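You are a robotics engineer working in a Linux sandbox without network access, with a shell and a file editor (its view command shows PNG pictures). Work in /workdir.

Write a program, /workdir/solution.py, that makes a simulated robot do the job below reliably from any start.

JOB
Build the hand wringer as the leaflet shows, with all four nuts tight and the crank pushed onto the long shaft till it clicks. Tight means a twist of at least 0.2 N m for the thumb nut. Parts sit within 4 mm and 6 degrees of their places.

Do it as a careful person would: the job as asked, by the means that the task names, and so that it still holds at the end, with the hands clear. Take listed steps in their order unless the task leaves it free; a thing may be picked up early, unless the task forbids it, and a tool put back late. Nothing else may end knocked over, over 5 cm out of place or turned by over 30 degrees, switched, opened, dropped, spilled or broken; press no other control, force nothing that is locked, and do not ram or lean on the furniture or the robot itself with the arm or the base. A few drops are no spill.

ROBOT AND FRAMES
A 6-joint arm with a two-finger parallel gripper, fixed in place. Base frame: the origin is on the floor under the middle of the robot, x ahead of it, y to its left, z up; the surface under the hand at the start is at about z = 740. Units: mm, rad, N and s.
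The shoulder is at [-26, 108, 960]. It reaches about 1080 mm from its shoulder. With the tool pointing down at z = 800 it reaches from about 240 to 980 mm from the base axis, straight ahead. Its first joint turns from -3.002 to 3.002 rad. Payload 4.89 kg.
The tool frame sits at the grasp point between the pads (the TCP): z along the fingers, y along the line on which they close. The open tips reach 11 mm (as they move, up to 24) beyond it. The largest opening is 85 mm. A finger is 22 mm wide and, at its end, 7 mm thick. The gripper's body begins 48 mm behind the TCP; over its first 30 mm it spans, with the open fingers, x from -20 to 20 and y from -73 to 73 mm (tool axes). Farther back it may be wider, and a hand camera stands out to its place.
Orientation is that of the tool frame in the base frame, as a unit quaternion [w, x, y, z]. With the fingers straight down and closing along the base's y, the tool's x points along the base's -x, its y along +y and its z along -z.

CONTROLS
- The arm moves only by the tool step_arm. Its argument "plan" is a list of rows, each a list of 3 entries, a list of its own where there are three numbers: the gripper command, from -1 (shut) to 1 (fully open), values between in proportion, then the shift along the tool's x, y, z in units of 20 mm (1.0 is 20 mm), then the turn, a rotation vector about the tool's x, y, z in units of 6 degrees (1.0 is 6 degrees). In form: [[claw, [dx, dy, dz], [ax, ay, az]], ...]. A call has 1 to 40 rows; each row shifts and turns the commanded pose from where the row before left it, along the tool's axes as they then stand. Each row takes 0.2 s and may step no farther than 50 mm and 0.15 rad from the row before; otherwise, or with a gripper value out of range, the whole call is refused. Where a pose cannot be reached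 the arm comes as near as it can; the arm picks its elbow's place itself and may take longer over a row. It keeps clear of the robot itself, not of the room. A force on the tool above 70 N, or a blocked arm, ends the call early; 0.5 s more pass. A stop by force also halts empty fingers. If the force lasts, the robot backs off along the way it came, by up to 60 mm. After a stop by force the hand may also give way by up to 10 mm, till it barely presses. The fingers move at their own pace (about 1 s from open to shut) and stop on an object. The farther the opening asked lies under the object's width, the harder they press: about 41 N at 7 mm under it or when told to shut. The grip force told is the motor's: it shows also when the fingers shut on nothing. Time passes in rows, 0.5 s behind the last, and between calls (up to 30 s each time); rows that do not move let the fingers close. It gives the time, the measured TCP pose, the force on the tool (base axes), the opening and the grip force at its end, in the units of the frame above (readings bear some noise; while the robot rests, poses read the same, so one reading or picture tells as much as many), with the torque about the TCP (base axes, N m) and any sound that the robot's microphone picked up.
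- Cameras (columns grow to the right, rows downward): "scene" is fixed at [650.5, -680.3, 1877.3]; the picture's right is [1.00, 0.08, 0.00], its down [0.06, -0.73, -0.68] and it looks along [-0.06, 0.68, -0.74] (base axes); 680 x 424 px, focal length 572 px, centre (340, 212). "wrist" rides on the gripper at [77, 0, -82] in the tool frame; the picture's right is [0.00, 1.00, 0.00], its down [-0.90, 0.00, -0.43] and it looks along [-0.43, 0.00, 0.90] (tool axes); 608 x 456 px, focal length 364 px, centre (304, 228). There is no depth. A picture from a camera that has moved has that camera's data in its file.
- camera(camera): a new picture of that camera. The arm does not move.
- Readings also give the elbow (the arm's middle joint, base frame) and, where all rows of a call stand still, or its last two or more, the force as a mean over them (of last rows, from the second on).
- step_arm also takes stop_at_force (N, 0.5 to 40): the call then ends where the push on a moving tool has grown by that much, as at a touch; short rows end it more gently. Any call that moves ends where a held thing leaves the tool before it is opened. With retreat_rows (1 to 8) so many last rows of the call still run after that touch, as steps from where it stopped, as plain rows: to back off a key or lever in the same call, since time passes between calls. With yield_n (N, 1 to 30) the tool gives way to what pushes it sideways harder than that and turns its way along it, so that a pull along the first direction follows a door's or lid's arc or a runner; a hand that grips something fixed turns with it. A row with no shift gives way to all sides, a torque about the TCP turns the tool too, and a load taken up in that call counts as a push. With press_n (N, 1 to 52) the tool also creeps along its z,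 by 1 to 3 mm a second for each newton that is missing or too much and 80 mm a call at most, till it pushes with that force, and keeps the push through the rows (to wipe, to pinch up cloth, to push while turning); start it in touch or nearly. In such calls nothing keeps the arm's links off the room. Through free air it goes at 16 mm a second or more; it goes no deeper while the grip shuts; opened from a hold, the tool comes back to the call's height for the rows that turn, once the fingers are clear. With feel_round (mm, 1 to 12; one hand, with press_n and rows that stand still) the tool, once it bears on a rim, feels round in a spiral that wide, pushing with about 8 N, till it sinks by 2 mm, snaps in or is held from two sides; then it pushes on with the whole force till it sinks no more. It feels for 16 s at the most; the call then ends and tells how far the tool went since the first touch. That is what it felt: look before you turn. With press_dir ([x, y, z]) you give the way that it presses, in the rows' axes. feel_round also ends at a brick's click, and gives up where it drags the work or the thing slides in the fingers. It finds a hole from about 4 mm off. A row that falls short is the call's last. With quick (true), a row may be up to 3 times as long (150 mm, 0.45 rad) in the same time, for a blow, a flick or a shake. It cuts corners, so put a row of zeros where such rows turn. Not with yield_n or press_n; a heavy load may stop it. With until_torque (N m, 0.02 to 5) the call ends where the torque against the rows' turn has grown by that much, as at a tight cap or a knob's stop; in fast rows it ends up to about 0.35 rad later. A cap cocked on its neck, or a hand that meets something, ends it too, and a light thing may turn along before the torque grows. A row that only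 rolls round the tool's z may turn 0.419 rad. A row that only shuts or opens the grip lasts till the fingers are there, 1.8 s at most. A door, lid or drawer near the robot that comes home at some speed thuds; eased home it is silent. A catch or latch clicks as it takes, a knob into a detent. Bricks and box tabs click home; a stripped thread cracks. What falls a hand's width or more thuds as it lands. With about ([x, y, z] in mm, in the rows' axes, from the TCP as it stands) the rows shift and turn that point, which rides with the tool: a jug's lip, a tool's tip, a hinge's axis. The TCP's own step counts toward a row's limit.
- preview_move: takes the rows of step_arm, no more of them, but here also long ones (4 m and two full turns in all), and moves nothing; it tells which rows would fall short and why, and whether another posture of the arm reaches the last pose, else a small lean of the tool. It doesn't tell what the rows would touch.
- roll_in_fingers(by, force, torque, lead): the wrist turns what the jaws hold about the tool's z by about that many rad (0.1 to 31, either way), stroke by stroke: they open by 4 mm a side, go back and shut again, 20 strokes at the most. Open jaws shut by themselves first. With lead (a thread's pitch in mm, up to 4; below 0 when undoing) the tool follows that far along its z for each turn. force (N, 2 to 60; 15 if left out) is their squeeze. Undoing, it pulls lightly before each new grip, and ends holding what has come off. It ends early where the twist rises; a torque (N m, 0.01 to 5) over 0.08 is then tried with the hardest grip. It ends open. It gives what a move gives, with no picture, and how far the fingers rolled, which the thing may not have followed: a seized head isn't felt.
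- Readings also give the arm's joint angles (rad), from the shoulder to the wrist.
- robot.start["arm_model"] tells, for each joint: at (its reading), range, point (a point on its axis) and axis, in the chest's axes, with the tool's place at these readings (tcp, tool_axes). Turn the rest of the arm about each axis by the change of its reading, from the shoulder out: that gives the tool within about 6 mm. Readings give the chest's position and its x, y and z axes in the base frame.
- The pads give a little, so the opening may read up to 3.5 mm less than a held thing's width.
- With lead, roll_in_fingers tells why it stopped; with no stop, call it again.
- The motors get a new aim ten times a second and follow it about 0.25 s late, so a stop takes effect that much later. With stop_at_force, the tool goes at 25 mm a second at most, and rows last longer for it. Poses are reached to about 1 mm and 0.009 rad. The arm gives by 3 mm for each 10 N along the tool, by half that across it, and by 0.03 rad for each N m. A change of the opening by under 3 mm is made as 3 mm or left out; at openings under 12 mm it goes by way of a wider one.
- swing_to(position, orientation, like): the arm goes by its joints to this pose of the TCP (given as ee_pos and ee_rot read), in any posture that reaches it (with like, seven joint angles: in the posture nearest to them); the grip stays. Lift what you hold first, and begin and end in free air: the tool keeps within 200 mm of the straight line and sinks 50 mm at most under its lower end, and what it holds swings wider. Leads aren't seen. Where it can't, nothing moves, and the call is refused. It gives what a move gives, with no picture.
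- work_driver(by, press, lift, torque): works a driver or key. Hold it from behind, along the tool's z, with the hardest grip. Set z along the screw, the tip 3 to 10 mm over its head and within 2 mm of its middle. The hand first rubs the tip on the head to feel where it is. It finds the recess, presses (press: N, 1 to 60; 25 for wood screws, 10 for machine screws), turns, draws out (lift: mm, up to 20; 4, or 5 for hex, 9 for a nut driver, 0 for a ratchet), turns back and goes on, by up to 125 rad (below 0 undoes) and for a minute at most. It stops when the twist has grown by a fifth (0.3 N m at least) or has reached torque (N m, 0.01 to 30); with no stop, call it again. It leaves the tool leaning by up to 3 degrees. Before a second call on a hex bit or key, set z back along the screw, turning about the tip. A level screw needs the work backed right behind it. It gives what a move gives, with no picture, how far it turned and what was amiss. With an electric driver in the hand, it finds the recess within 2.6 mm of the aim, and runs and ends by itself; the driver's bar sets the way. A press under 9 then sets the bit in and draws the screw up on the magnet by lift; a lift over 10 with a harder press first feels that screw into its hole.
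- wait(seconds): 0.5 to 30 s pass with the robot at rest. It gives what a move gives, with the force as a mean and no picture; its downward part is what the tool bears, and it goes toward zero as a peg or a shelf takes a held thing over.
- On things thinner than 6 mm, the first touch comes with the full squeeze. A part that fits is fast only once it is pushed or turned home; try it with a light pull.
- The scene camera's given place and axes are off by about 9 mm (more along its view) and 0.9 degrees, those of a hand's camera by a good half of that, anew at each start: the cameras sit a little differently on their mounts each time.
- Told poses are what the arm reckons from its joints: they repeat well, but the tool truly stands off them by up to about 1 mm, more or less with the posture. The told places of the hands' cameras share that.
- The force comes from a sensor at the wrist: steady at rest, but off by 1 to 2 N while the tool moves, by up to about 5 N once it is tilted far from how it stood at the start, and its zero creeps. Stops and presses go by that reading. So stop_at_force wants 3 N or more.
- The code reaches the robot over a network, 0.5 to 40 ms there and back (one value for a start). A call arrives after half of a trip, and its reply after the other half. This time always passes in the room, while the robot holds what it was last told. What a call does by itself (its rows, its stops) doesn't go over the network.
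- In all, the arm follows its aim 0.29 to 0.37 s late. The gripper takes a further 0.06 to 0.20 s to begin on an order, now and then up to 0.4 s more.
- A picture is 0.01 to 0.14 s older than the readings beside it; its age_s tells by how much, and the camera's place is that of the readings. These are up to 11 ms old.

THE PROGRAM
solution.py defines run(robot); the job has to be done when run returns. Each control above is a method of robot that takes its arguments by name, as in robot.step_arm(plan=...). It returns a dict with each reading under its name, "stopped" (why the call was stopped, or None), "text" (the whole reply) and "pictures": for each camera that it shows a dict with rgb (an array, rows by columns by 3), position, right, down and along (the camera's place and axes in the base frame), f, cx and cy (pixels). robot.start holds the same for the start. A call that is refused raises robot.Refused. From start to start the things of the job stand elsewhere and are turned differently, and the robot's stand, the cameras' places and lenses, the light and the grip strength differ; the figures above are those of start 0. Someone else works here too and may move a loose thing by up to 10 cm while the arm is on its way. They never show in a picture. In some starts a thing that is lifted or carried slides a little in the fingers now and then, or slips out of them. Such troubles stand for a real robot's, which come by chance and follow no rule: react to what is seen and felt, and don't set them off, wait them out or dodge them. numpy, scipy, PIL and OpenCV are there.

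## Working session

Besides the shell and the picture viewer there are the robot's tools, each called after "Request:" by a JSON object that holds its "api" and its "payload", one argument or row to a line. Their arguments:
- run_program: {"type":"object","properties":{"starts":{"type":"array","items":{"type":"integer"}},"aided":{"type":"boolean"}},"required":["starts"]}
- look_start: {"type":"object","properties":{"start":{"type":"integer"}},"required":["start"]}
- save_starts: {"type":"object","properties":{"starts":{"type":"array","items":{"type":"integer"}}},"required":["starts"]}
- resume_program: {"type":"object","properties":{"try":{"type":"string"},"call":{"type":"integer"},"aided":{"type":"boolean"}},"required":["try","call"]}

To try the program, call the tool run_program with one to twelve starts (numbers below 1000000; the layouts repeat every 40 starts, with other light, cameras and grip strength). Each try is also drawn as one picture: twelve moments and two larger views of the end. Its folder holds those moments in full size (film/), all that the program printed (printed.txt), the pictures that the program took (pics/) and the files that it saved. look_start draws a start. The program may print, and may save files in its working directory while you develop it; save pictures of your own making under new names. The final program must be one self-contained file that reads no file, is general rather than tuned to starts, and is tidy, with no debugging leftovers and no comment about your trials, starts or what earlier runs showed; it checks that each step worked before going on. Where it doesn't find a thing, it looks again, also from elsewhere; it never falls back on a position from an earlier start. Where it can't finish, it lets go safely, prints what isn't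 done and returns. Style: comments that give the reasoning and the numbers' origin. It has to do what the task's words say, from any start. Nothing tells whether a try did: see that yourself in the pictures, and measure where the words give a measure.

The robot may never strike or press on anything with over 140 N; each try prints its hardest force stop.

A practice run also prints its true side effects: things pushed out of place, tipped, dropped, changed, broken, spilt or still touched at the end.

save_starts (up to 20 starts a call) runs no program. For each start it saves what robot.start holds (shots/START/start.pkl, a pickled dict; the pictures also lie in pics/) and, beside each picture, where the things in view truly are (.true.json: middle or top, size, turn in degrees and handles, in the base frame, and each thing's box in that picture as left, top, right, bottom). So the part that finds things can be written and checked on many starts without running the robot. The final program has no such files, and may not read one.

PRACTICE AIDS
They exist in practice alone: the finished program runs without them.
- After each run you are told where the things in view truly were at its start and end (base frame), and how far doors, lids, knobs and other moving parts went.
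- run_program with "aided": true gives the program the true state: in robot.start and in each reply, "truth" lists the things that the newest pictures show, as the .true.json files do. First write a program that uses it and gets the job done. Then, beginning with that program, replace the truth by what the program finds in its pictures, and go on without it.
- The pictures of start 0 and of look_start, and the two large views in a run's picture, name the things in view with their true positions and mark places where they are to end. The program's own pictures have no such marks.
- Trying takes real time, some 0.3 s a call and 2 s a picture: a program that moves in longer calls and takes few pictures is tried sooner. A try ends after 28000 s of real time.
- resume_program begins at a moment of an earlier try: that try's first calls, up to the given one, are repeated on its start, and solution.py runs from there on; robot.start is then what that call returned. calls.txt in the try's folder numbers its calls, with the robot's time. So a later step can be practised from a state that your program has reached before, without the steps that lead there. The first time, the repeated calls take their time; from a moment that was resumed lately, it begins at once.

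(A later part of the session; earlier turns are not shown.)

```bash
cd /workdir && cat src/30_arm* src/40_vision* src/45_finding*
```

```text
# --------------------------------------------------------------------------------------------
# The arm: kinematics, the shape of the hand, and moves
# --------------------------------------------------------------------------------------------

DOWN = turn(Y * np.pi)  # fingers down, closing along y, the camera on the -x side
FULL_OPENING = 85.0


def tip_reach(opening):
    """How far the finger tips reach beyond the TCP: they swing on 57 mm links (11 to 24 mm)."""
    return np.sqrt(57.15 ** 2 - (opening / 2 - 4.9) ** 2) - 32.6


@lru_cache(maxsize=None)
def hand_spheres(opening):
    """Spheres (x, y, z, radius) in the tool frame that fill the hand, measured in pictures."""
    half, tip = opening / 2, tip_reach(opening)
    elbow = (half + 25.5, tip - 50)  # where the outer link meets the finger
    crank = (61 + 0.04 * opening, -69 - 0.2 * opening)  # its upper end
    rows = []

    def bar(a, b, half_width, radius):
        """A link from a to b (y, z) on either side."""
        across = max(half_width - radius, 0)
        for y, z in spaced(a, b, 1.2 * radius):
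            for x in spaced([-across], [across], 1.3 * radius)[:, 0]:
                rows.extend([(x, y, z, radius), (x, -y, z, radius)])

    bar((half + 3.6, tip - 3.3), (half + 3.6, tip - 35), 11.3, 3.6)  # pad
    bar((half + 7, tip - 10), (half + 7, tip - 40), 8, 4.5)  # its backing
    bar((half + 8, tip - 45), elbow, 15, 7)
    bar(elbow, crank, 14, 7)
    bar((half + 8, tip - 45), (13, -77), 19.5, 7)  # inner link
    bar((6, -58), (55, -80), 15, 10)  # palm
    bar((6, -76), (50, -92), 16, 13)
    rows += [(x, y, -116, 14) for x, y, _ in ring((0, 0, 0), Z, 25, 12)]  # body, 75 mm across
    rows += [(0, 0, z, 41) for z in range(-140, -250, -18)]
    rows += [(*c, 10) for c in grid((-47, -39), (-8, 8), (-93, -104, -115))]  # box opposite camera
    rows += [(*c, 13) for c in grid((76, 87), (-5, 5), (-95, -107))]  # camera housing
    rows += [(x, 0, z, 9) for x, z in spaced((40, -122), (68, -110), 10)]
    return np.array(rows)


def finger_model(opening):
    """What the fingers hide from the hand camera, 1.5 mm oversize, in the tool frame."""
    half, tip = opening / 2, tip_reach(opening)
    solids = []
    for s in (-1, 1):
        solids.append(box((-12.5, 12.5), (s * (half - 0.8), s * (half + 12)),
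                          (tip + 1.5, tip - 40), "black"))
        solids.append(Solid(np.vstack([
            grid((-16, 16), (s * half, s * (half + 33)), (tip - 38, tip - 55)),
            grid((-21, 21), (s * 5, s * 72), [-75])]), "black"))
    return Model(solids)


class Kinematics:
    """Closed-form kinematics, elbow up, with the link lengths that the robot reports."""

    def __init__(self, start):
        model = start["arm_model"]
        points = np.array(model["point"]) + start["chest position"]
        self.base = points[0]
        sideways = np.array(model["axis"][1])
        self.upper = np.linalg.norm(np.cross(points[3] - points[1], sideways))
        self.fore = np.linalg.norm(points[4] - points[3])
        self.side_near = (points[4] - self.base) @ sideways
        self.side = (points[5] - self.base) @ sideways
        wrist_axis, tool_axis = np.array(model["axis"][5]), np.array(model["axis"][6])
        self.wrist = abs((points[6] - points[5]) @ wrist_axis)
        self.tool = (np.add(model["tcp"], start["chest position"]) - points[5]) @ tool_axis
        # Keep off the joint ends, the stretched elbow and the folded wrist.
        self.limits = np.array(model["range"])[[0, 1, 3, 4, 5, 6]] + (0.1, -0.1)
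        self.limits[2], self.limits[4] = (0.16, 2.6), (0.4, 2.74)

    def joints(self, T, slack=0.0):
        """Joint angles for a tool pose, or None where it is out of reach."""
        z = T[:3, 2]
        wrist = T[:3, 3] - self.tool * z - self.base
        distance = np.hypot(wrist[0], wrist[1])
        if distance < 270 - 400 * slack:  # nearer, the hand meets the robot's own stand
            return None
        pan = np.arctan2(wrist[1], wrist[0]) - np.arcsin(self.side / distance)
        out = np.array([np.cos(pan), np.sin(pan), 0])
        # The second wrist joint's axis is square to the tool's and lies in the arm's plane.
        lean = np.arctan2(z @ out, -z[2])
        link = np.cos(lean) * out + np.sin(lean) * Z
        r, h = wrist @ out - self.wrist * np.cos(lean), wrist[2] - self.wrist * np.sin(lean)
        bend = (r * r + h * h - self.upper ** 2 - self.fore ** 2) / (2 * self.upper * self.fore)
        if abs(bend) > 1 + slack:
            return None
        elbow = np.arccos(min(bend, 1))
        lift = np.arctan2(r, h) - np.arctan2(self.fore * np.sin(elbow),
                                             self.upper + self.fore * np.cos(elbow))
        q = np.array([pan, lift, elbow, lift + elbow + lean,
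                      np.arccos(np.clip(z[1] * out[0] - z[0] * out[1], -1, 1)),
                      np.arctan2(-T[:3, 1] @ -link, T[:3, 0] @ -link)])
        inside = np.all(q > self.limits[:, 0] - slack) and np.all(q < self.limits[:, 1] + slack)
        return q if inside else None

    def links(self, q):
        """The elbow, the first wrist joint, and the directions across the arm and along its end."""
        out = np.array([np.cos(q[0]), np.sin(q[0]), 0])
        across = np.array([-out[1], out[0], 0])
        upper, fore, link = (np.sin(a) * out + np.cos(a) * Z
                             for a in (q[1], q[1] + q[2], q[1] + q[2] - q[3] + np.pi / 2))
        elbow = self.base + self.upper * upper + self.side_near * across
        return elbow, elbow + self.fore * fore, across, link

    def tool_pose(self, q):
        _, wrist, across, link = self.links(q)
        z = np.cos(q[4]) * across + np.sin(q[4]) * np.cross(across, link)
        x = np.sin(q[5]) * np.cross(link, z) - np.cos(q[5]) * link
        at = wrist + (self.side - self.side_near) * across + self.wrist * link + self.tool * z
        return pose(np.c_[x, np.cross(z, x), z], at)

    def spheres(self, q):
        """Spheres that fill the forearm, its wide end and the two wrist links, as measured."""
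        elbow, wrist, across, link = self.links(q)
        along, end = unit(wrist - elbow), wrist - 8 * across
        second = wrist + (self.side - self.side_near) * across
        chains = ((elbow, wrist - 90 * along, 9, 52), (end - 60 * along, end + 5 * along, 3, 68),
                  (wrist + 50 * across, second, 4, 43),
                  (second - 22 * link, second + (self.wrist + 12) * link, 6, 43))
        return np.vstack([np.c_[np.linspace(a, b, count), np.full(count, radius)]
                          for a, b, count, radius in chains])


class Arm:
    """Moves the tool along given poses and keeps the newest readings."""

    MAX_ROWS = 40
    NOISE = np.repeat([0.5, 0.004], 3)  # how far stiction leaves the tool off the commanded pose

    def __init__(self, robot):
        self.robot = robot
        self.kinematics = Kinematics(robot.start)
        self.read(robot.start)
        self.aim, self.doubt = self.T, np.diag(self.NOISE ** 2)  # the commanded pose, its covariance
        self.opening = self.width  # the opening that is asked for
        self.grasp = None  # the opening that was read when the fingers shut on a part
        self.heard = ""

    def read(self, reply):
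        w, x, y, z = reply["ee_rot"]
        self.T = pose(Rotation.from_quat([x, y, z, w]).as_matrix(), reply["ee_pos"])
        self.force = np.array(reply.get("mean force") or reply["contact_force"], float)
        self.torque = np.array(reply["torque"], float)
        self.width, self.squeeze = reply["grip_width"], reply["finger_force"]
        self.stopped, self.text = reply["stopped"], reply["text"]

    def follow(self, poses, **options):
        """One row to each pose. Returns False if a stop ended the move early."""
        for first in range(0, len(poses), self.MAX_ROWS):
            way = [self.aim] + poses[first:first + self.MAX_ROWS]
            claw = float(np.clip(2 * self.opening / FULL_OPENING - 1, -1, 1))
            steps = [inv(A) @ B for A, B in zip(way, way[1:])]
            plan = [[claw, np.round(step[:3, 3] / 20, 7).tolist(),
                     np.round(rotvec(step) / rad(6), 7).tolist()] for step in steps]
            try:
                self.read(self.robot.step_arm(plan=plan, **options))
            except self.robot.Refused as refusal:
                raise Trouble(f"a move was refused ({refusal})") from None
            self.heard += " ".join(line for line in self.text.splitlines() if "heard" in line)
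            kept = self.reckon(way)
            if self.grasp and ("left the tool" in self.text
                               or self.width < self.grasp - min(3, self.grasp / 2)):
                self.grasp = None
                raise Slip("the part has left the fingers")
            if self.stopped or not kept:
                return False
        return True

    def reckon(self, way):
        """Keeps track of the commanded pose, from which the rows count but which is not told.

        A Kalman filter: since rows go along the tool's axes, a tenth of a degree that is reckoned
        wrongly grows to a millimetre on a long move. Returns whether the tool kept to the way.
        """
        self.aim = way[-1]
        if self.stopped:  # it is left on the line of a row, as far along as the tool got
            passed = [(blend(A, B, t), twist(A, B)) for A, B in zip(way, way[1:])
                      for t in np.linspace(0, 1, 11) if np.any(A != B)] or [(self.aim, np.zeros(6))]
            self.aim, row = min(passed, key=lambda p: np.linalg.norm(twist(p[0], self.T) / self.NOISE))
            self.doubt = self.doubt + 9 * np.outer(row, row)
        spreading = np.eye(6)
        spreading[:3, 3:] = np.cross(np.eye(3), self.aim[:3, 3] - way[0][:3, 3]).T
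        self.doubt = spreading @ self.doubt @ spreading.T + np.diag((self.NOISE / 6) ** 2)
        # The arm gives by 0.3 mm for each N and by 0.03 rad for each N m.
        noise = self.NOISE + np.repeat([0.3 * np.linalg.norm(self.force),
                                        0.03 * np.linalg.norm(self.torque)], 3)
        miss, spread = twist(self.aim, self.T), self.doubt + np.diag(noise ** 2)
        if "now the measured one" in self.text or np.any(abs(miss) > 5 * np.sqrt(np.diag(spread))):
            self.aim, self.doubt = self.T, np.diag((2 * noise) ** 2)
            return False
        gain = self.doubt @ np.linalg.inv(spread)
        step, self.doubt = gain @ miss, self.doubt - gain @ self.doubt
        self.aim = pose((turn(step[3:]) @ self.aim)[:3, :3], self.aim[:3, 3] + step[:3])
        return True

    def towards(self, T, step):
        """Poses on the straight way to T, at most step apart."""
        distance, angle = gap(self.aim, T)
        count = max(1, int(np.ceil(max(distance / step, angle / 0.1))))
        return [blend(self.aim, T, (i + 1) / count) for i in range(count)]

    def line(self, T, step=15.0, **options):
        return self.follow(self.towards(T, step) + [T, T], **options)

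    def set_opening(self, opening):
        self.opening, self.grasp = opening, None
        self.follow([self.aim])

    def rest(self, rows=3):
        """Stands still, which gives the force as a mean."""
        self.follow([self.aim] * rows)
# --------------------------------------------------------------------------------------------
# Pictures
# --------------------------------------------------------------------------------------------

def sample(image, pixels, outside=0.0):
    """Bilinear values of an image at pixels given as (..., column and row)."""
    pixels = np.asarray(pixels, np.float32)
    count = pixels[..., 0].size
    width = 1024  # cv2.remap wants a map of moderate sides
    padded = np.zeros(((count // width + 1) * width, 2), np.float32)
    padded[:count] = pixels.reshape(-1, 2)
    values = cv2.remap(image, padded.reshape(-1, width, 2), None, cv2.INTER_LINEAR,
                       borderValue=(outside,) * 3)
    return values.reshape(-1, *image.shape[2:])[:count].reshape(pixels.shape[:-1] + image.shape[2:])


def blur(image, sigma):
    return cv2.GaussianBlur(np.asarray(image, np.float32), (0, 0), sigma)


# Each paint's range of redness, yellowness and lightness (see View.colours). The limits lie midway
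# between the clusters that the parts form in pictures, in light and in shade.
PAINTS = {
    "green": lambda red, yellow, light: (red < -0.15) & (yellow > -0.08),
    "red": lambda red, yellow, light: red > 0.68,
    "brass": lambda red, yellow, light: (red < 0.68) & (yellow > 0.45 + 0.6 * red),
    "tan": lambda red, yellow, light: ((red > -0.06) & (yellow > 0.13) & (yellow < 0.45 + 0.6 * red)
                                       & (red < 0.5 * yellow + 0.03) & (light > -0.7)),
    "brown": lambda red, yellow, light: ((red > 0.13) & (red < 0.68) & (red > 0.5 * yellow + 0.03)
                                         & (light < 0)),
    "white": lambda red, yellow, light: (abs(red) < 0.15) & (yellow < 0.13) & (light > 0.1),
    "cream": lambda red, yellow, light: ((abs(red - 0.03) < 0.08) & (abs(yellow - 0.19) < 0.16)
                                         & (light > 0.17 - 1.5 * yellow)),
    "grey": lambda red, yellow, light: (red > -0.15) & (yellow < -0.045 - 0.15 * light) & (light < -0.2),
    "table": lambda red, yellow, light: (abs(red) < 0.07) & (abs(yellow) < 0.1) & (light > -0.4),
}
HOLED = {"tan": "lower block", "white": "middle block", "brown": "upper block", "red": "buffer",
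         "green": "top bar", "brass": "nut"}


class Mount:
    """How the hand camera truly sits, relative to its told pose."""

    def __init__(self):
        self.error = np.eye(4)


class View:
    """A picture with its camera; for the hand camera also the tool's pose and opening."""

    def __init__(self, picture, mount=None, tool=None, opening=None):
        self.rgb = np.asarray(picture["rgb"], np.uint8)
        self.size = self.rgb.shape[1::-1]
        self.focal = picture["f"]
        self.centre = np.array([picture["cx"], picture["cy"]]) - 0.5  # counted in pixel centres
        u, _, vt = np.linalg.svd(np.c_[picture["right"], picture["down"], picture["along"]])
        self.told = pose(u @ vt, picture["position"])
        self.mount, self.tool, self.opening = mount or Mount(), tool, opening
        self.masks = {}

    @property
    def camera(self):
        return self.told @ self.mount.error

    @property
    def eye(self):
        return self.camera[:3, 3]

    def project(self, points):
        """Pixels and depths of points."""
        local = carry(inv(self.camera), points)
        depth = np.maximum(local[..., 2], 1.0)
        return local[..., :2] / depth[..., None] * self.focal + self.centre, depth

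    def on_level(self, pixels, z):
        """Where the rays through these pixels meet the height z."""
        offsets = (np.asarray(pixels, float) - self.centre) / self.focal
        rays = np.concatenate([offsets, np.ones_like(offsets[..., :1])], -1) @ self.camera[:3, :3].T
< truncated lines 295-370 >
...np.linalg.eigh(spread)
                filled = area / (4 * np.pi * np.sqrt(squares.prod()))
                if squares[0] > 0.2 * squares[1] and filled > 0.93:
                    hole = trace_ellipse(value, centres[i], 2 * axes * np.sqrt(squares))
                    found += [] if hole is None else [hole]
        return np.array(found).reshape(-1, 4)

    @cached_property
    def marks(self):
        """(kind, pixel) of each hole, named after the paint around it."""
        found = []
        for column, row, long, short in self.holes:
            around = ring((column, row, 0), Z, 0.8 * (long + short), 16)[:, :2]
            shares = {kind: sample(self.mask(paint) * self.free, around).mean()
                      for paint, kind in HOLED.items()}
            kind = max(shares, key=shares.get)
            if shares[kind] > 0.45:
                found.append((kind, np.array([column, row])))
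        return found


def trace_ellipse(value, centre, axes):
    """Follows the rim of a dark spot to a fraction of a pixel; None if it is no clean ellipse."""
    spokes = ring((0, 0, 0), Z, 1, 32)[:, :2] @ axes.T
    radii = np.linalg.norm(spokes, axis=1)[:, None]
    steps = np.arange(-2, 0.8 * radii.max() + 3, 0.25)
    profiles = sample(value, centre + unit(spokes)[:, None] * (radii + steps)[..., None])
    steps = steps[2:-2]
    rise = (profiles[:, 4:] - profiles[:, :-4]) * (steps < 0.6 * radii + 2)
    if np.percentile(rise.max(1), 15) < 4:
        return None
    near_peak = abs(steps - steps[rise.argmax(1)][:, None]) <= 1.5
    weights = np.clip(rise - 0.6 * rise.max(1, keepdims=True), 0, None) * near_peak + 1e-9
    rim = centre + unit(spokes) * (radii + (weights @ steps / weights.sum(1))[:, None])
    middle, sides, angle = cv2.fitEllipse(rim.astype(np.float32))
    radii = np.maximum(np.array(sides) / 2, 0.1)
    local = (rim - middle) @ turn(Z * rad(angle))[:2, :2]
    misfit = (np.linalg.norm(local / radii, axis=1) - 1) * np.sqrt(radii.prod())
    if not np.sqrt(np.mean(misfit ** 2)) < 0.25 + 0.02 * radii.max():
        return None
    return np.r_[middle, radii.max(), radii.min()]
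# --------------------------------------------------------------------------------------------
# Finding things
# --------------------------------------------------------------------------------------------

def calibrate(views, mount):
    """Sets the camera's mount so that all views see each hole in one place.

    Returns the table's height and the misfit that is left, which is infinite if too few holes
    were seen twice. The priors are the task's figures: some 6 mm and 0.6 degrees.
    """
    marks = [(n, kind, pixel) for n, view in enumerate(views) for kind, pixel in view.marks]
    if len(marks) < 20:
        return TABLE_Z, np.inf
    number, kinds = np.array([m[0] for m in marks]), np.array([m[1] for m in marks])
    rays = np.array([np.r_[(pixel - views[n].centre) / views[n].focal, 1] for n, _, pixel in marks])
    told = np.array([view.told for view in views])[number]
    heights = np.array([HEIGHT[kind] for kind in kinds])
    spread = np.array([6, 6, 6, 0.012, 0.012, 0.012, 1.0])

    def places(p):
        cameras = told @ shift(p[:3]) @ turn(p[3:6])
        sights = np.einsum("nij,nj->ni", cameras[:, :3, :3], rays)
        ranges = (TABLE_Z + p[6] + heights - cameras[:, 2, 3]) / np.minimum(sights[:, 2], -0.1)
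        return cameras[:, :2, 3] + sights[:, :2] * ranges[:, None], ranges

    p = np.zeros(7)
    for gate in (35.0, 15.0, 6.0, 3.0):
        points, ranges = places(p)
        apart = np.linalg.norm(points[:, None] - points, axis=2)
        apart[(kinds[:, None] != kinds) | (number[:, None] == number)] = np.inf
        pairs = np.array([(i, j) for i, j in zip(*np.nonzero(np.triu(apart < gate)))
                          if apart[i, j] == apart[i, number == number[j]].min()
                          == apart[j, number == number[i]].min()])
        if len(pairs) < 25:
            return TABLE_Z, np.inf
        # Half a pixel in each view, and the arm's own error, which differs with the posture.
        noise = np.hypot(np.hypot(*ranges[pairs].T) / 700, 0.4)[:, None]

        def misfit(scaled):
            points = places(scaled * spread)[0]
            return np.r_[((points[pairs[:, 0]] - points[pairs[:, 1]]) / noise).ravel(), scaled]

        result = least_squares(misfit, p / spread, loss="soft_l1", f_scale=1.0)
        p = result.x * spread
    mount.error = shift(p[:3]) @ turn(p[3:6])
    return TABLE_Z + p[6], np.sqrt(np.mean(result.fun ** 2))


class Contour:
    """The edges of a model that one view should show, and the edges that it does show near them."""

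    def __init__(self, model, T, view, others, reach):
        place, direction, first, second, weight, paint = model.edges
        eye = carry(inv(T), view.eye)
        sight = unit(eye - place)
        a, b = (first * sight).sum(1), (second * sight).sum(1)
        crease = (a > 0.1) & (b > 0.1) & ((first * second).sum(1) < 0.85)
        keep = np.where(paint == "hole", a > 0.25, (a * b < 0) | crease)
        keep &= abs((direction * sight).sum(1)) < 0.95
        keep[keep] = view.sees(carry(T, place[keep]), others)
        keep[keep] = ~model.hides(place[keep], eye)
        self.view, self.place = view, place[keep]
        self.weight = (weight * np.where(crease & (paint != "hole"), 0.5, 1.0))[keep]
        if not keep.any():
            return
        self.pixels, depth = view.project(carry(T, self.place))
        along = unit(view.project(carry(T, self.place + 0.1 * direction[keep]))[0] - self.pixels)
        self.normal = along[:, ::-1] * (1, -1)
        self.scale = view.focal / depth  # pixels for a millimetre
        span = min(2.2 * reach * self.scale.max() + 4, 70)
        steps = np.arange(-span, span, 0.5)
        across = self.pixels[:, None] + self.normal[:, None] * steps[:, None]
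        profile = sum(sample(view.tones, across + side * along[:, None]) for side in (-1, 0, 1)) / 3
        rise = np.linalg.norm(profile[:, 2:] - profile[:, :-2], axis=2)
        free = sample(view.free, across) > 0.99
        before, at, after = rise[:, :-2], rise[:, 1:-1], rise[:, 2:]
        peak = (at >= before) & (at > after) & free[:, 4:] & free[:, :-4]
        # Grain gives steps of up to 0.02; from 0.15 on, an edge is beyond doubt.
        self.strength = np.clip((at - 0.02) / 0.13, 0, 1) * peak
        self.offset = steps[2:-2] + 0.25 * (before - after) / np.minimum(before - 2 * at + after, -1e-6)
        best = np.argsort(-self.strength / (1 + abs(steps[2:-2]) / span), axis=1)[:, :6]
        self.strength, self.offset = (np.take_along_axis(values, best, 1)
                                      for values in (self.strength, self.offset))

    def moved(self, T):
        """How far each sample has gone along its normal, in pixels, with the model at T."""
        return ((self.view.project(carry(T, self.place))[0] - self.pixels) * self.normal).sum(1)

    def pull(self, T, reach):
        """Each sample's way to the edges within about reach (mm), and how sure that is."""
        way = self.offset - self.moved(T)[:, None]
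        width = np.hypot(reach * self.scale, 0.8)[:, None]
        weights = self.strength * np.exp(-0.5 * (way / width) ** 2)
        total = weights.sum(1) + 1e-9
        return (weights * way).sum(1) / total, total / (total + 0.15)

    def slopes(self, T):
        """Pixels along the normals for a small shift and turn of the model in its own axes."""
        back = inv(self.view.camera) @ T
        local = carry(back, self.place)
        gradient = np.c_[self.normal, -(self.normal * local[:, :2]).sum(1) / local[:, 2]]
        gradient = (gradient * self.view.focal / local[:, 2:]) @ back[:3, :3]
        return np.c_[gradient, np.cross(self.place, gradient)]


# How freely a fit may shift and turn a thing (mm and rad).
ON_TABLE, ANYHOW = (10, 10, 0, 0, 0, 0.2), (10, 10, 10, 0.2, 0.2, 0.2)


def fit(model, T, views, others=(), reach=3.0, freedom=ON_TABLE, axes=np.eye(4)):
    """Pulls a model onto the edges in the views. Returns its pose and the share of edges found.

    freedom holds the spread to expect along and about the axes (a pose in the model's frame).
    """
    R, origin = axes[:3, :3], axes[:3, 3]
    basis = np.block([[R, np.cross(origin, R.T).T], [np.zeros((3, 3)), R]]) * np.array(freedom)
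    state = np.zeros(6)
    for stage in (reach, reach / 3, 0.25):
        contours = [Contour(model, T, view, others, stage) for view in views]
        contours = [contour for contour in contours if len(contour.place)]
        if not contours:
            return T, 0.0
        for width in stage * np.array([1, 1, 0.8, 0.6, 0.45, 0.35]):
            matrix, vector = np.eye(6), -state
            for contour in contours:
                way, sure = contour.pull(T, width)
                slopes = contour.slopes(T) @ basis
                # Neighbouring samples err alike, so each counts as if it were 2 pixels off.
                weighted = slopes.T * sure * contour.weight / 4
                matrix, vector = matrix + weighted @ slopes, vector + weighted @ way
            step = np.linalg.solve(matrix, vector)
            state, move = state + step, basis @ step
            T = T @ shift(move[:3]) @ turn(move[3:])
    found = sum(contour.pull(T, 0.25)[1] @ contour.weight for contour in contours)
    return T, found / (sum(contour.weight.sum() for contour in contours) + 3)


def best_of(fits):
    return max(fits, key=lambda found: found[1])


def painted(model, T, views, others=()):
    """The share of a model's visible skin that has its paint; None if hardly any of it is seen."""
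    points, normals, paints = (values[::1 + len(model.skin[0]) // 1200] for values in model.skin)
    right = seen = 0
    for view in views:
        eye = carry(inv(T), view.eye)
        # The white sides turn as grey as the table, so only faces that look up count.
        keep = ((normals * unit(eye - points)).sum(1) > 0.25) & (normals @ T[2, :3] > 0.3)
        keep &= np.isin(paints, list(PAINTS))
        keep[keep] = view.sees(carry(T, points[keep]), others)
        keep[keep] = ~model.hides(points[keep], eye)
        for paint in set(paints[keep]):
            pixels = view.project(carry(T, points[keep & (paints == paint)]))[0]
            right, seen = right + sample(view.mask(paint), pixels).sum(), seen + len(pixels)
    return right / seen if seen >= 8 else None


def probes_of(model, rest):
    """Spots (point, paint, weight) where a model in this resting pose has its paints, and spots
    9 mm around it where it has not."""
    points, normals, paints = model.skin
    points = carry(rest, points)
    up = (normals @ rest[2, :3] > 0.5) & np.isin(paints, list(PAINTS) + ["line"])
    lo, hi = points.min(0) - 12, points.max(0) + 12
    around = grid(np.arange(lo[0], hi[0], 3), np.arange(lo[1], hi[1], 3))
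    around = around[abs(cKDTree(points[:, :2]).query(around)[0] - 9) < 1.5]
    distance, nearest = cKDTree(points[up, :2]).query(around)
    around, nearest = around[distance < 16], nearest[distance < 16]
    generator, probes = np.random.default_rng(0), []
    for spots, names, sign in ((points[up], paints[up], 1),
                               (np.c_[around, points[up][nearest, 2]], paints[up][nearest], -0.7)):
        chosen = generator.permutation(len(spots))[:90]
        probes += [(spots[i], names[i], sign / len(chosen)) for i in chosen]
    return probes


def leaflet_probes():
    """The frames of the leaflet's panels, and the calm just outside the card."""
    along, up = np.arange(-195, 196, 15), np.arange(19, 272, 22)
    lines = np.vstack([grid(along, PANEL_ROWS), grid(PANEL_COLUMNS, up)])
    calm = np.vstack([grid(along, [-16]), grid((-230, 230), up)])
    return [(X * x + LEAFLET_UP * slant, "line", weight / len(spots))
            for spots, weight in ((lines, 1), (calm, -0.5)) for x, slant in spots]


def sweep(probes, views, known, area, yaws, count, cell=5.0):
    """Tries the probes at each place and yaw in an area; returns the best poses with their scores.

    The area is a pose on the table with half the length and half the width of a rectangle.
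    """
    origin, spans = area[0], (np.array(area[1:]) / cell).astype(int)
    margin = int(max(np.hypot(*point[:2]) for point, _, _ in probes) / cell) + 2
    xs, ys = (np.arange(-span - margin, span + margin + 1) * cell for span in spans)
    floor = carry(origin, grid(xs, ys, [0]))
    layers, frees = {}, [view.free.copy() for view in views]
    for view, free in zip(views, frees):  # what is already explained does not count
        for thing in known:
            free[cv2.dilate(np.uint8(view.outline(thing.model, thing.T)), np.ones((5, 5))) > 0] = 0

    def layer(paint, height):
        """How much of the paint the views show at this height, as a map."""
        key = paint, round(height / 6) * 6
        if key not in layers:
            total, seen = 0, 0.3
            for view, free in zip(views, frees):
                pixels = view.project(floor + Z * key[1])[0]
                counts = sample(free, pixels)
                total, seen = total + counts * sample(view.mask(paint), pixels), seen + counts
            layers[key] = (total / seen).reshape(len(xs), len(ys))
        return layers[key]

    length, width = 2 * spans + 1
    scores = np.zeros((len(yaws), length, width), np.float32)
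    for score, yaw in zip(scores, yaws):
        rotation = turn(Z * yaw)[:2, :2]
        for point, paint, weight in probes:
            i, j = np.round(rotation @ point[:2] / cell).astype(int) + margin
            score += np.float32(weight) * layer(paint, point[2])[i:i + length, j:j + width]
    best = []
    for _ in range(count):
        k, i, j = np.unravel_index(scores.argmax(), scores.shape)
        best.append((origin @ flat(xs[i + margin], ys[j + margin], 0, yaws[k]), scores[k, i, j]))
        near, alike = int(30 / cell), np.cos(yaws - yaws[k]) > np.cos(rad(25))
        scores[alike, max(i - near, 0):i + near + 1, max(j - near, 0):j + near + 1] = -1
    return best


def from_holes(kind, views, table):
    """Poses that would explain the holes that the views show in parts of this kind."""
    spots = []
    for view in views:
        for pixel in [pixel for name, pixel in view.marks if name == kind]:
            spot = view.on_level(pixel, table + HEIGHT[kind])
            if all(np.linalg.norm(spot - other) > 3 for other in spots):
                spots.append(spot)
    if kind in ("nut", "buffer"):
        return [flat(x, y, table, 0) for x, y, _ in spots]
    poses = []
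    for a, b in itertools.combinations(spots, 2):
        if abs(np.linalg.norm(b - a) - 2 * STUD_Y) < 3:
            pair = flat(*(a + b)[:2] / 2, table, np.arctan2(*(b - a)[1::-1]))
            poses += [pair] if kind in BLOCKS else [pair @ flat(0, s * STUD_X, 0, np.pi / 2)
                                                    for s in (-1, 1)]
    return poses
```

```bash
cd /workdir && sed -n 78,160p src/40_vision.py; cat src/50_plan.py
```

```text
        rays = np.concatenate([offsets, np.ones_like(offsets[..., :1])], -1) @ self.camera[:3, :3].T
        return self.eye + rays * ((z - self.eye[2]) / np.minimum(rays[..., 2], -1e-3))[..., None]

    def outline(self, model, T):
        """The pixels that a model at T covers."""
        covered = np.zeros(self.size[::-1], np.uint8)
        for solid in model.solids:
            pixels, depth = self.project(carry(T, solid.points))
            if np.sum(depth > 8) >= 3:
                corners = np.clip(pixels[depth > 8], -2e4, 2e4) * 16
                cv2.fillConvexPoly(covered, cv2.convexHull(corners.astype(np.int32)), 1, shift=4)
        return covered > 0

    @cached_property
    def free(self):
        """1 where the picture shows something other than the fingers."""
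        free = np.ones(self.size[::-1], np.float32)
        if self.tool is not None:
            free[self.outline(finger_model(self.opening), self.tool)] = 0
        free[:2], free[-2:], free[:, :2], free[:, -2:] = 0, 0, 0, 0
        return free

    def sees(self, points, others=()):
        """Which points are in the picture and not behind the fingers or one of the other things."""
        pixels, depth = self.project(points)
        seen = (sample(self.free, pixels) > 0.99) & (depth > 20)
        for thing in others:
            back = inv(thing.T)
            seen[seen] = ~thing.model.hides(carry(back, points[seen]), carry(back, self.eye))
        return seen

    @cached_property
    def tones(self):
        """The picture on a scale where edges in dark and in bright parts count about alike."""
        return np.log(blur(self.rgb, 0.7) + 40)

    @cached_property
    def colours(self):
        """Redness, yellowness and lightness as log ratios, each counted from the grey table's."""
        r, g, b = np.moveaxis(np.log(blur(self.rgb, 0.8) + 8), -1, 0)
        colours = np.dstack([r - g, g - b, np.maximum(r, g)])
        some = colours[::4, ::4].reshape(-1, 3)
        pale = some[(abs(some[:, 0] - 0.04) < 0.13) & (abs(some[:, 1] - 0.07) < 0.2)]
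        if len(pale) < 200:
            pale = some
        table = np.median(pale[pale[:, 2] >= np.percentile(pale[:, 2], 50)], axis=0)
        table[2] = min(table[2], np.log(263) - 0.14)  # in glaring light, white is clipped at 255
        return colours - table

    def mask(self, paint):
        """1 where the picture has this paint's colour. "line" stands for any fine, sharp detail."""
        if paint not in self.masks:
            if paint == "line":
                shade = self.tones.mean(2)
                detail = blur(abs(shade - blur(shade, 1.5)), 1.2)
                self.masks[paint] = np.clip((detail - 1.5 * np.median(detail)) / 0.015, 0, 1)
            else:
                # Where red and green are both clipped, any pale paint may be meant.
                glare = (self.rgb[..., :2].min(2) > 250) & (paint in ("white", "cream"))
                self.masks[paint] = np.float32(PAINTS[paint](*np.moveaxis(self.colours, -1, 0)) | glare)
        return self.masks[paint]

    @cached_property
    def holes(self):
        """Dark ellipses: rows of column, row, long radius and short radius."""
        value = blur(self.rgb.max(2), 0.7)
        found = []
        for level in (16, 22, 30, 40, 55, 75, 100, 130):
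            count, labels, stats, centres = cv2.connectedComponentsWithStats(np.uint8(value < level))
            for i in range(1, count):
                x, y, w, h, area = stats[i]
                if not 10 <= area <= 2000 or min(x, y, self.size[0] - x - w, self.size[1] - y - h) < 3:
                    continue
                if any(np.hypot(*(centres[i] - hole[:2])) < hole[2] for hole in found):
                    continue
                spread = np.cov(np.nonzero(labels[y:y + h, x:x + w] == i)[::-1]) + np.eye(2) / 12
                squares, axes = np.linalg.eigh(spread)
                filled = area / (4 * np.pi * np.sqrt(squares.prod()))
                if squares[0] > 0.2 * squares[1] and filled > 0.93:
                    hole = trace_ellipse(value, centres[i], 2 * axes * np.sqrt(squares))
                    found += [] if hole is None else [hole]
        return np.array(found).reshape(-1, 4)

# --------------------------------------------------------------------------------------------
# Keeping clear
# --------------------------------------------------------------------------------------------

LIFT = 35.0  # how high a part is lifted to be carried


class Room:
    """The things that a move has to keep clear of, and the part that the fingers hold."""

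    SLACK = 0.17  # a move may begin beyond the joint limits that plans keep to, even fully stretched

    def __init__(self, kinematics, things, table, floor=None):
        """floor: a height to keep the whole hand above."""
        self.kinematics, self.table, self.floor = kinematics, table, floor
        skins = [carry(thing.T, thing.model.skin[0]) for thing in things]
        self.tree = cKDTree(np.vstack(skins + [np.zeros((1, 3))]), balanced_tree=False)
        self.hand = hand_spheres(FULL_OPENING)

    def using(self, opening, load=None, in_hand=None):
        """The same room for a hand with this opening, and with a model at a pose in the tool frame."""
        room = copy.copy(self)
        room.hand = hand_spheres(round(opening))
        if load is not None:
            points = carry(in_hand, load.skin[0])
            points = points[np.unique(np.round(points / 6), axis=0, return_index=True)[1]]
            room.hand = np.vstack([room.hand, np.c_[points, np.full(len(points), 1.0)]])
        return room

    def clearance(self, T, slack=0.0, enough=30.0):
        """The least gap at this tool pose, up to what is enough; far below zero out of reach."""
        q = self.kinematics.joints(T, slack)
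        if q is None:
            return -1000.0
        spheres = np.vstack([np.c_[carry(T, self.hand[:, :3]), self.hand[:, 3]],
                             self.kinematics.spheres(q)])
        above = spheres[:, 2] - spheres[:, 3] - (self.floor or self.table)
        # Pads and load work right at the table, whose height is known far better than a thing's place.
        above[spheres[:, 3] < 5] += 10
        least, sizes = min(above.min(), enough), np.digitize(spheres[:, 3], (5, 16))
        for size in range(3):  # by size, since the search is the faster the shorter its reach
            centres, radii = np.hsplit(spheres[sizes == size], [3])
            distances = self.tree.query(centres, distance_upper_bound=max(least + radii.max(), 0.1))[0]
            least = min(least, (distances - radii[:, 0]).min())
        return least

    def is_clear(self, T, margin, slack=0.0):
        return self.clearance(T, slack, margin) >= margin

    def raised(self, T, height):
        """The pose lifted to a height, and drawn towards the base as far as the reach demands."""
        lifted = shift(Z * max(height - T[2, 3], 0)) @ T
        inwards = unit((self.kinematics.base - T[:3, 3]) * (1, 1, 0))
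        for drawn in range(0, 300, 15):
            if self.kinematics.joints(shift(inwards * drawn) @ lifted) is not None:
                return shift(inwards * drawn) @ lifted
        return lifted

    def lowered(self, T, spot, height):
        """The pose over a spot, with the lowest point of hand and load at a height over the table."""
        lowest = (self.hand[:, :3] @ T[2, :3] - self.hand[:, 3]).min()
        return pose(T[:3, :3], (*spot[:2], self.table + height - lowest))

    def halfway(self, A, B):
        """The pose midway between two, turned as the joints go."""
        qa, qb = (self.kinematics.joints(T, self.SLACK) for T in (A, B))
        middle = blend(A, B, 0.5)
        if qa is not None and qb is not None:
            middle[:3, :3] = self.kinematics.tool_pose((qa + qb) / 2)[:3, :3]
        return middle

    def escape(self, T):
        """Poses that lead out of a tight spot: up, and aside to where the gap is widest."""
        way, steps = [T], 15 * unit(grid((-1, 0, 1), (-1, 0, 1), (0, 1)))
        for _ in range(20):
            way.append(max((shift(step) @ way[-1] for step in steps),
                           key=lambda P: self.clearance(P) + 0.1 * min(P[2, 3], self.table + 260)))
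        return way[2::2]

    def leg(self, A, B, step):
        """Poses from A to B, slow at both ends so that the lagging arm cuts no corner; or None."""
        distance, angle = gap(A, B)
        if distance < 0.5 and angle < 0.005:
            return []
        qa, qb = self.kinematics.joints(A, self.SLACK), self.kinematics.joints(B, 0.09)
        if qa is None or qb is None:
            return None
        least = max(distance / step, abs(qb - qa).max() / 0.12)
        # Straight if the reach allows, else as the joints go; in more rows if some are too long.
        for bowed, more in itertools.product((False, True), (1, 1.2, 1.5, 2.2)):
            speeds = np.r_[0.35, 0.7, np.ones(int(least * more)), 0.7, 0.35]
            poses = []
            for t in np.cumsum(speeds)[:-1] / speeds.sum():
                T = self.kinematics.tool_pose(qa + t * (qb - qa))
                poses.append(T if bowed else pose(T[:3, :3], A[:3, 3] + t * (B - A)[:3, 3]))
            if (all(self.kinematics.joints(T, 0.05) is not None for T in poses)
                    and all(np.all(np.less(gap(a, b), (step + 1, 0.14)))
                            for a, b in zip([A] + poses, poses + [B]))):
                return poses + [B]
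        return None


class Route:
    """The search for a clear way from A to B."""

    def __init__(self, room, A, B):
        self.room, self.A, self.B = room, A, B
        self.ends = [(T, room.clearance(T, room.SLACK)) for T in (A, B)]

    def clear(self, T, margin):
        """Near its ends the way cannot be clearer than they are."""
        allowed = [clearance - 1 + 0.1 * np.linalg.norm((T - end)[:3, 3]) for end, clearance in self.ends]
        return self.room.is_clear(T, min(margin, *allowed), self.room.SLACK)

    def through(self, vias, margin, step):
        """Poses that lead from the first via through the others, or None if that is not clear."""
        if not all(self.clear(T, margin) for T in vias):
            return None
        poses = vias[:1]
        for a, b in zip(vias, vias[1:]):
            leg = self.room.leg(a, b, step)
            if leg is None:
                return None
            for T in leg:
                distance, angle = gap(poses[-1], T)
                count = int((distance + 150 * angle) / 22) + 1
                if not all(self.clear(blend(poses[-1], T, (i + 1) / count), margin) for i in range(count)):
                    return None
                poses.append(T)
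        return poses[1:]

    def overhead(self, step):
        """A way that passes over whatever is in between, or None."""
        room, A, B = self.room, self.A, self.B

        def escapes():
            yield [A], [B]
            yield room.escape(A), [B]
            yield room.escape(A), room.escape(B)[::-1]

        def ways():
            # Longer ways pass over the height of any loose part, since one may have been moved.
            near = np.linalg.norm((A - B)[:2, 3]) < 40
            yield [] if near else [room.raised(T, room.table + 100) for T in (A, B)]
            for out, home in escapes():
                top = max(out[-1][2, 3], home[0][2, 3])
                for height in [top] + [h for h in room.table + np.arange(130, 460, 40) if h > top]:
                    yield out + [room.raised(out[-1], height), room.raised(home[0], height)] + home
            generator = np.random.default_rng(0)
            for _ in range(40):  # detours at random
                yield [room.raised(shift(generator.normal(0, 40, 3) * (1, 1, 0)) @ T,
                                   room.table + generator.uniform(200, 450)) for T in (A, B)]

        found = (self.through([A, *vias, B], margin, step) for margin in (18, 8) for vias in ways())
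        return next((poses for poses in found if poses is not None), None)

    def low(self, inland):
        """A way on which a load stays low till it is beside its goal, or None. What slips from a
        few centimetres stays where it lands; from the studs' height it may bounce off the table.

        inland tells how far spots lie from the table's edge.
        """
        room, A, B = self.room, self.A, self.B
        if A[2, 3] > room.lowered(A, A[:3, 3], 2 * LIFT)[2, 3]:
            return None
        # The foot is where the load rises: near the goal, and the farther inland the higher it goes.
        feet = np.vstack([B[:3, 3]] + [ring(B[:3, 3], Z, radius, 16) for radius in range(50, 260, 40)])
        rise = max(B[2, 3] - room.lowered(B, B[:3, 3], LIFT)[2, 3], 0) / 50
        risks = (np.linalg.norm((feet - A[:3, 3])[:, :2], axis=1)
                 + (1.5 + rise) * np.linalg.norm(feet - B[:3, 3], axis=1)
                 + rise * np.maximum(300 - inland(feet), 0))

        def rises():
            for foot in feet[np.argsort(risks)]:
                for height in (LIFT, 2 * LIFT):
                    bottom = room.lowered(B, foot, height)
                    top = pose(B[:3, :3], (*foot[:2], max(bottom[2, 3], B[2, 3])))
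                    poses = self.through([bottom, top, B], 10, 36)
                    if poses is not None:
                        yield bottom, height, poses

        for bottom, height, poses in itertools.islice(rises(), 24):
            start = room.raised(A, A[2, 3] + height - LIFT)
            half = room.halfway(start, bottom)
            aside = np.cross(Z, unit(bottom[:3, 3] - A[:3, 3]))
            bends = [room.lowered(half, half[:3, 3] + aside * offset, height)
                     for offset in (80, -80, 160, -160, 260, -260)]
            for vias in [[]] + [[bend] for bend in bends if inland(bend[:3, 3]) > 90]:
                along = self.through([A, start, *vias, bottom], 10, 22)  # what falls rolls on at this pace
                if along is not None:
                    return along + poses
        return None
```

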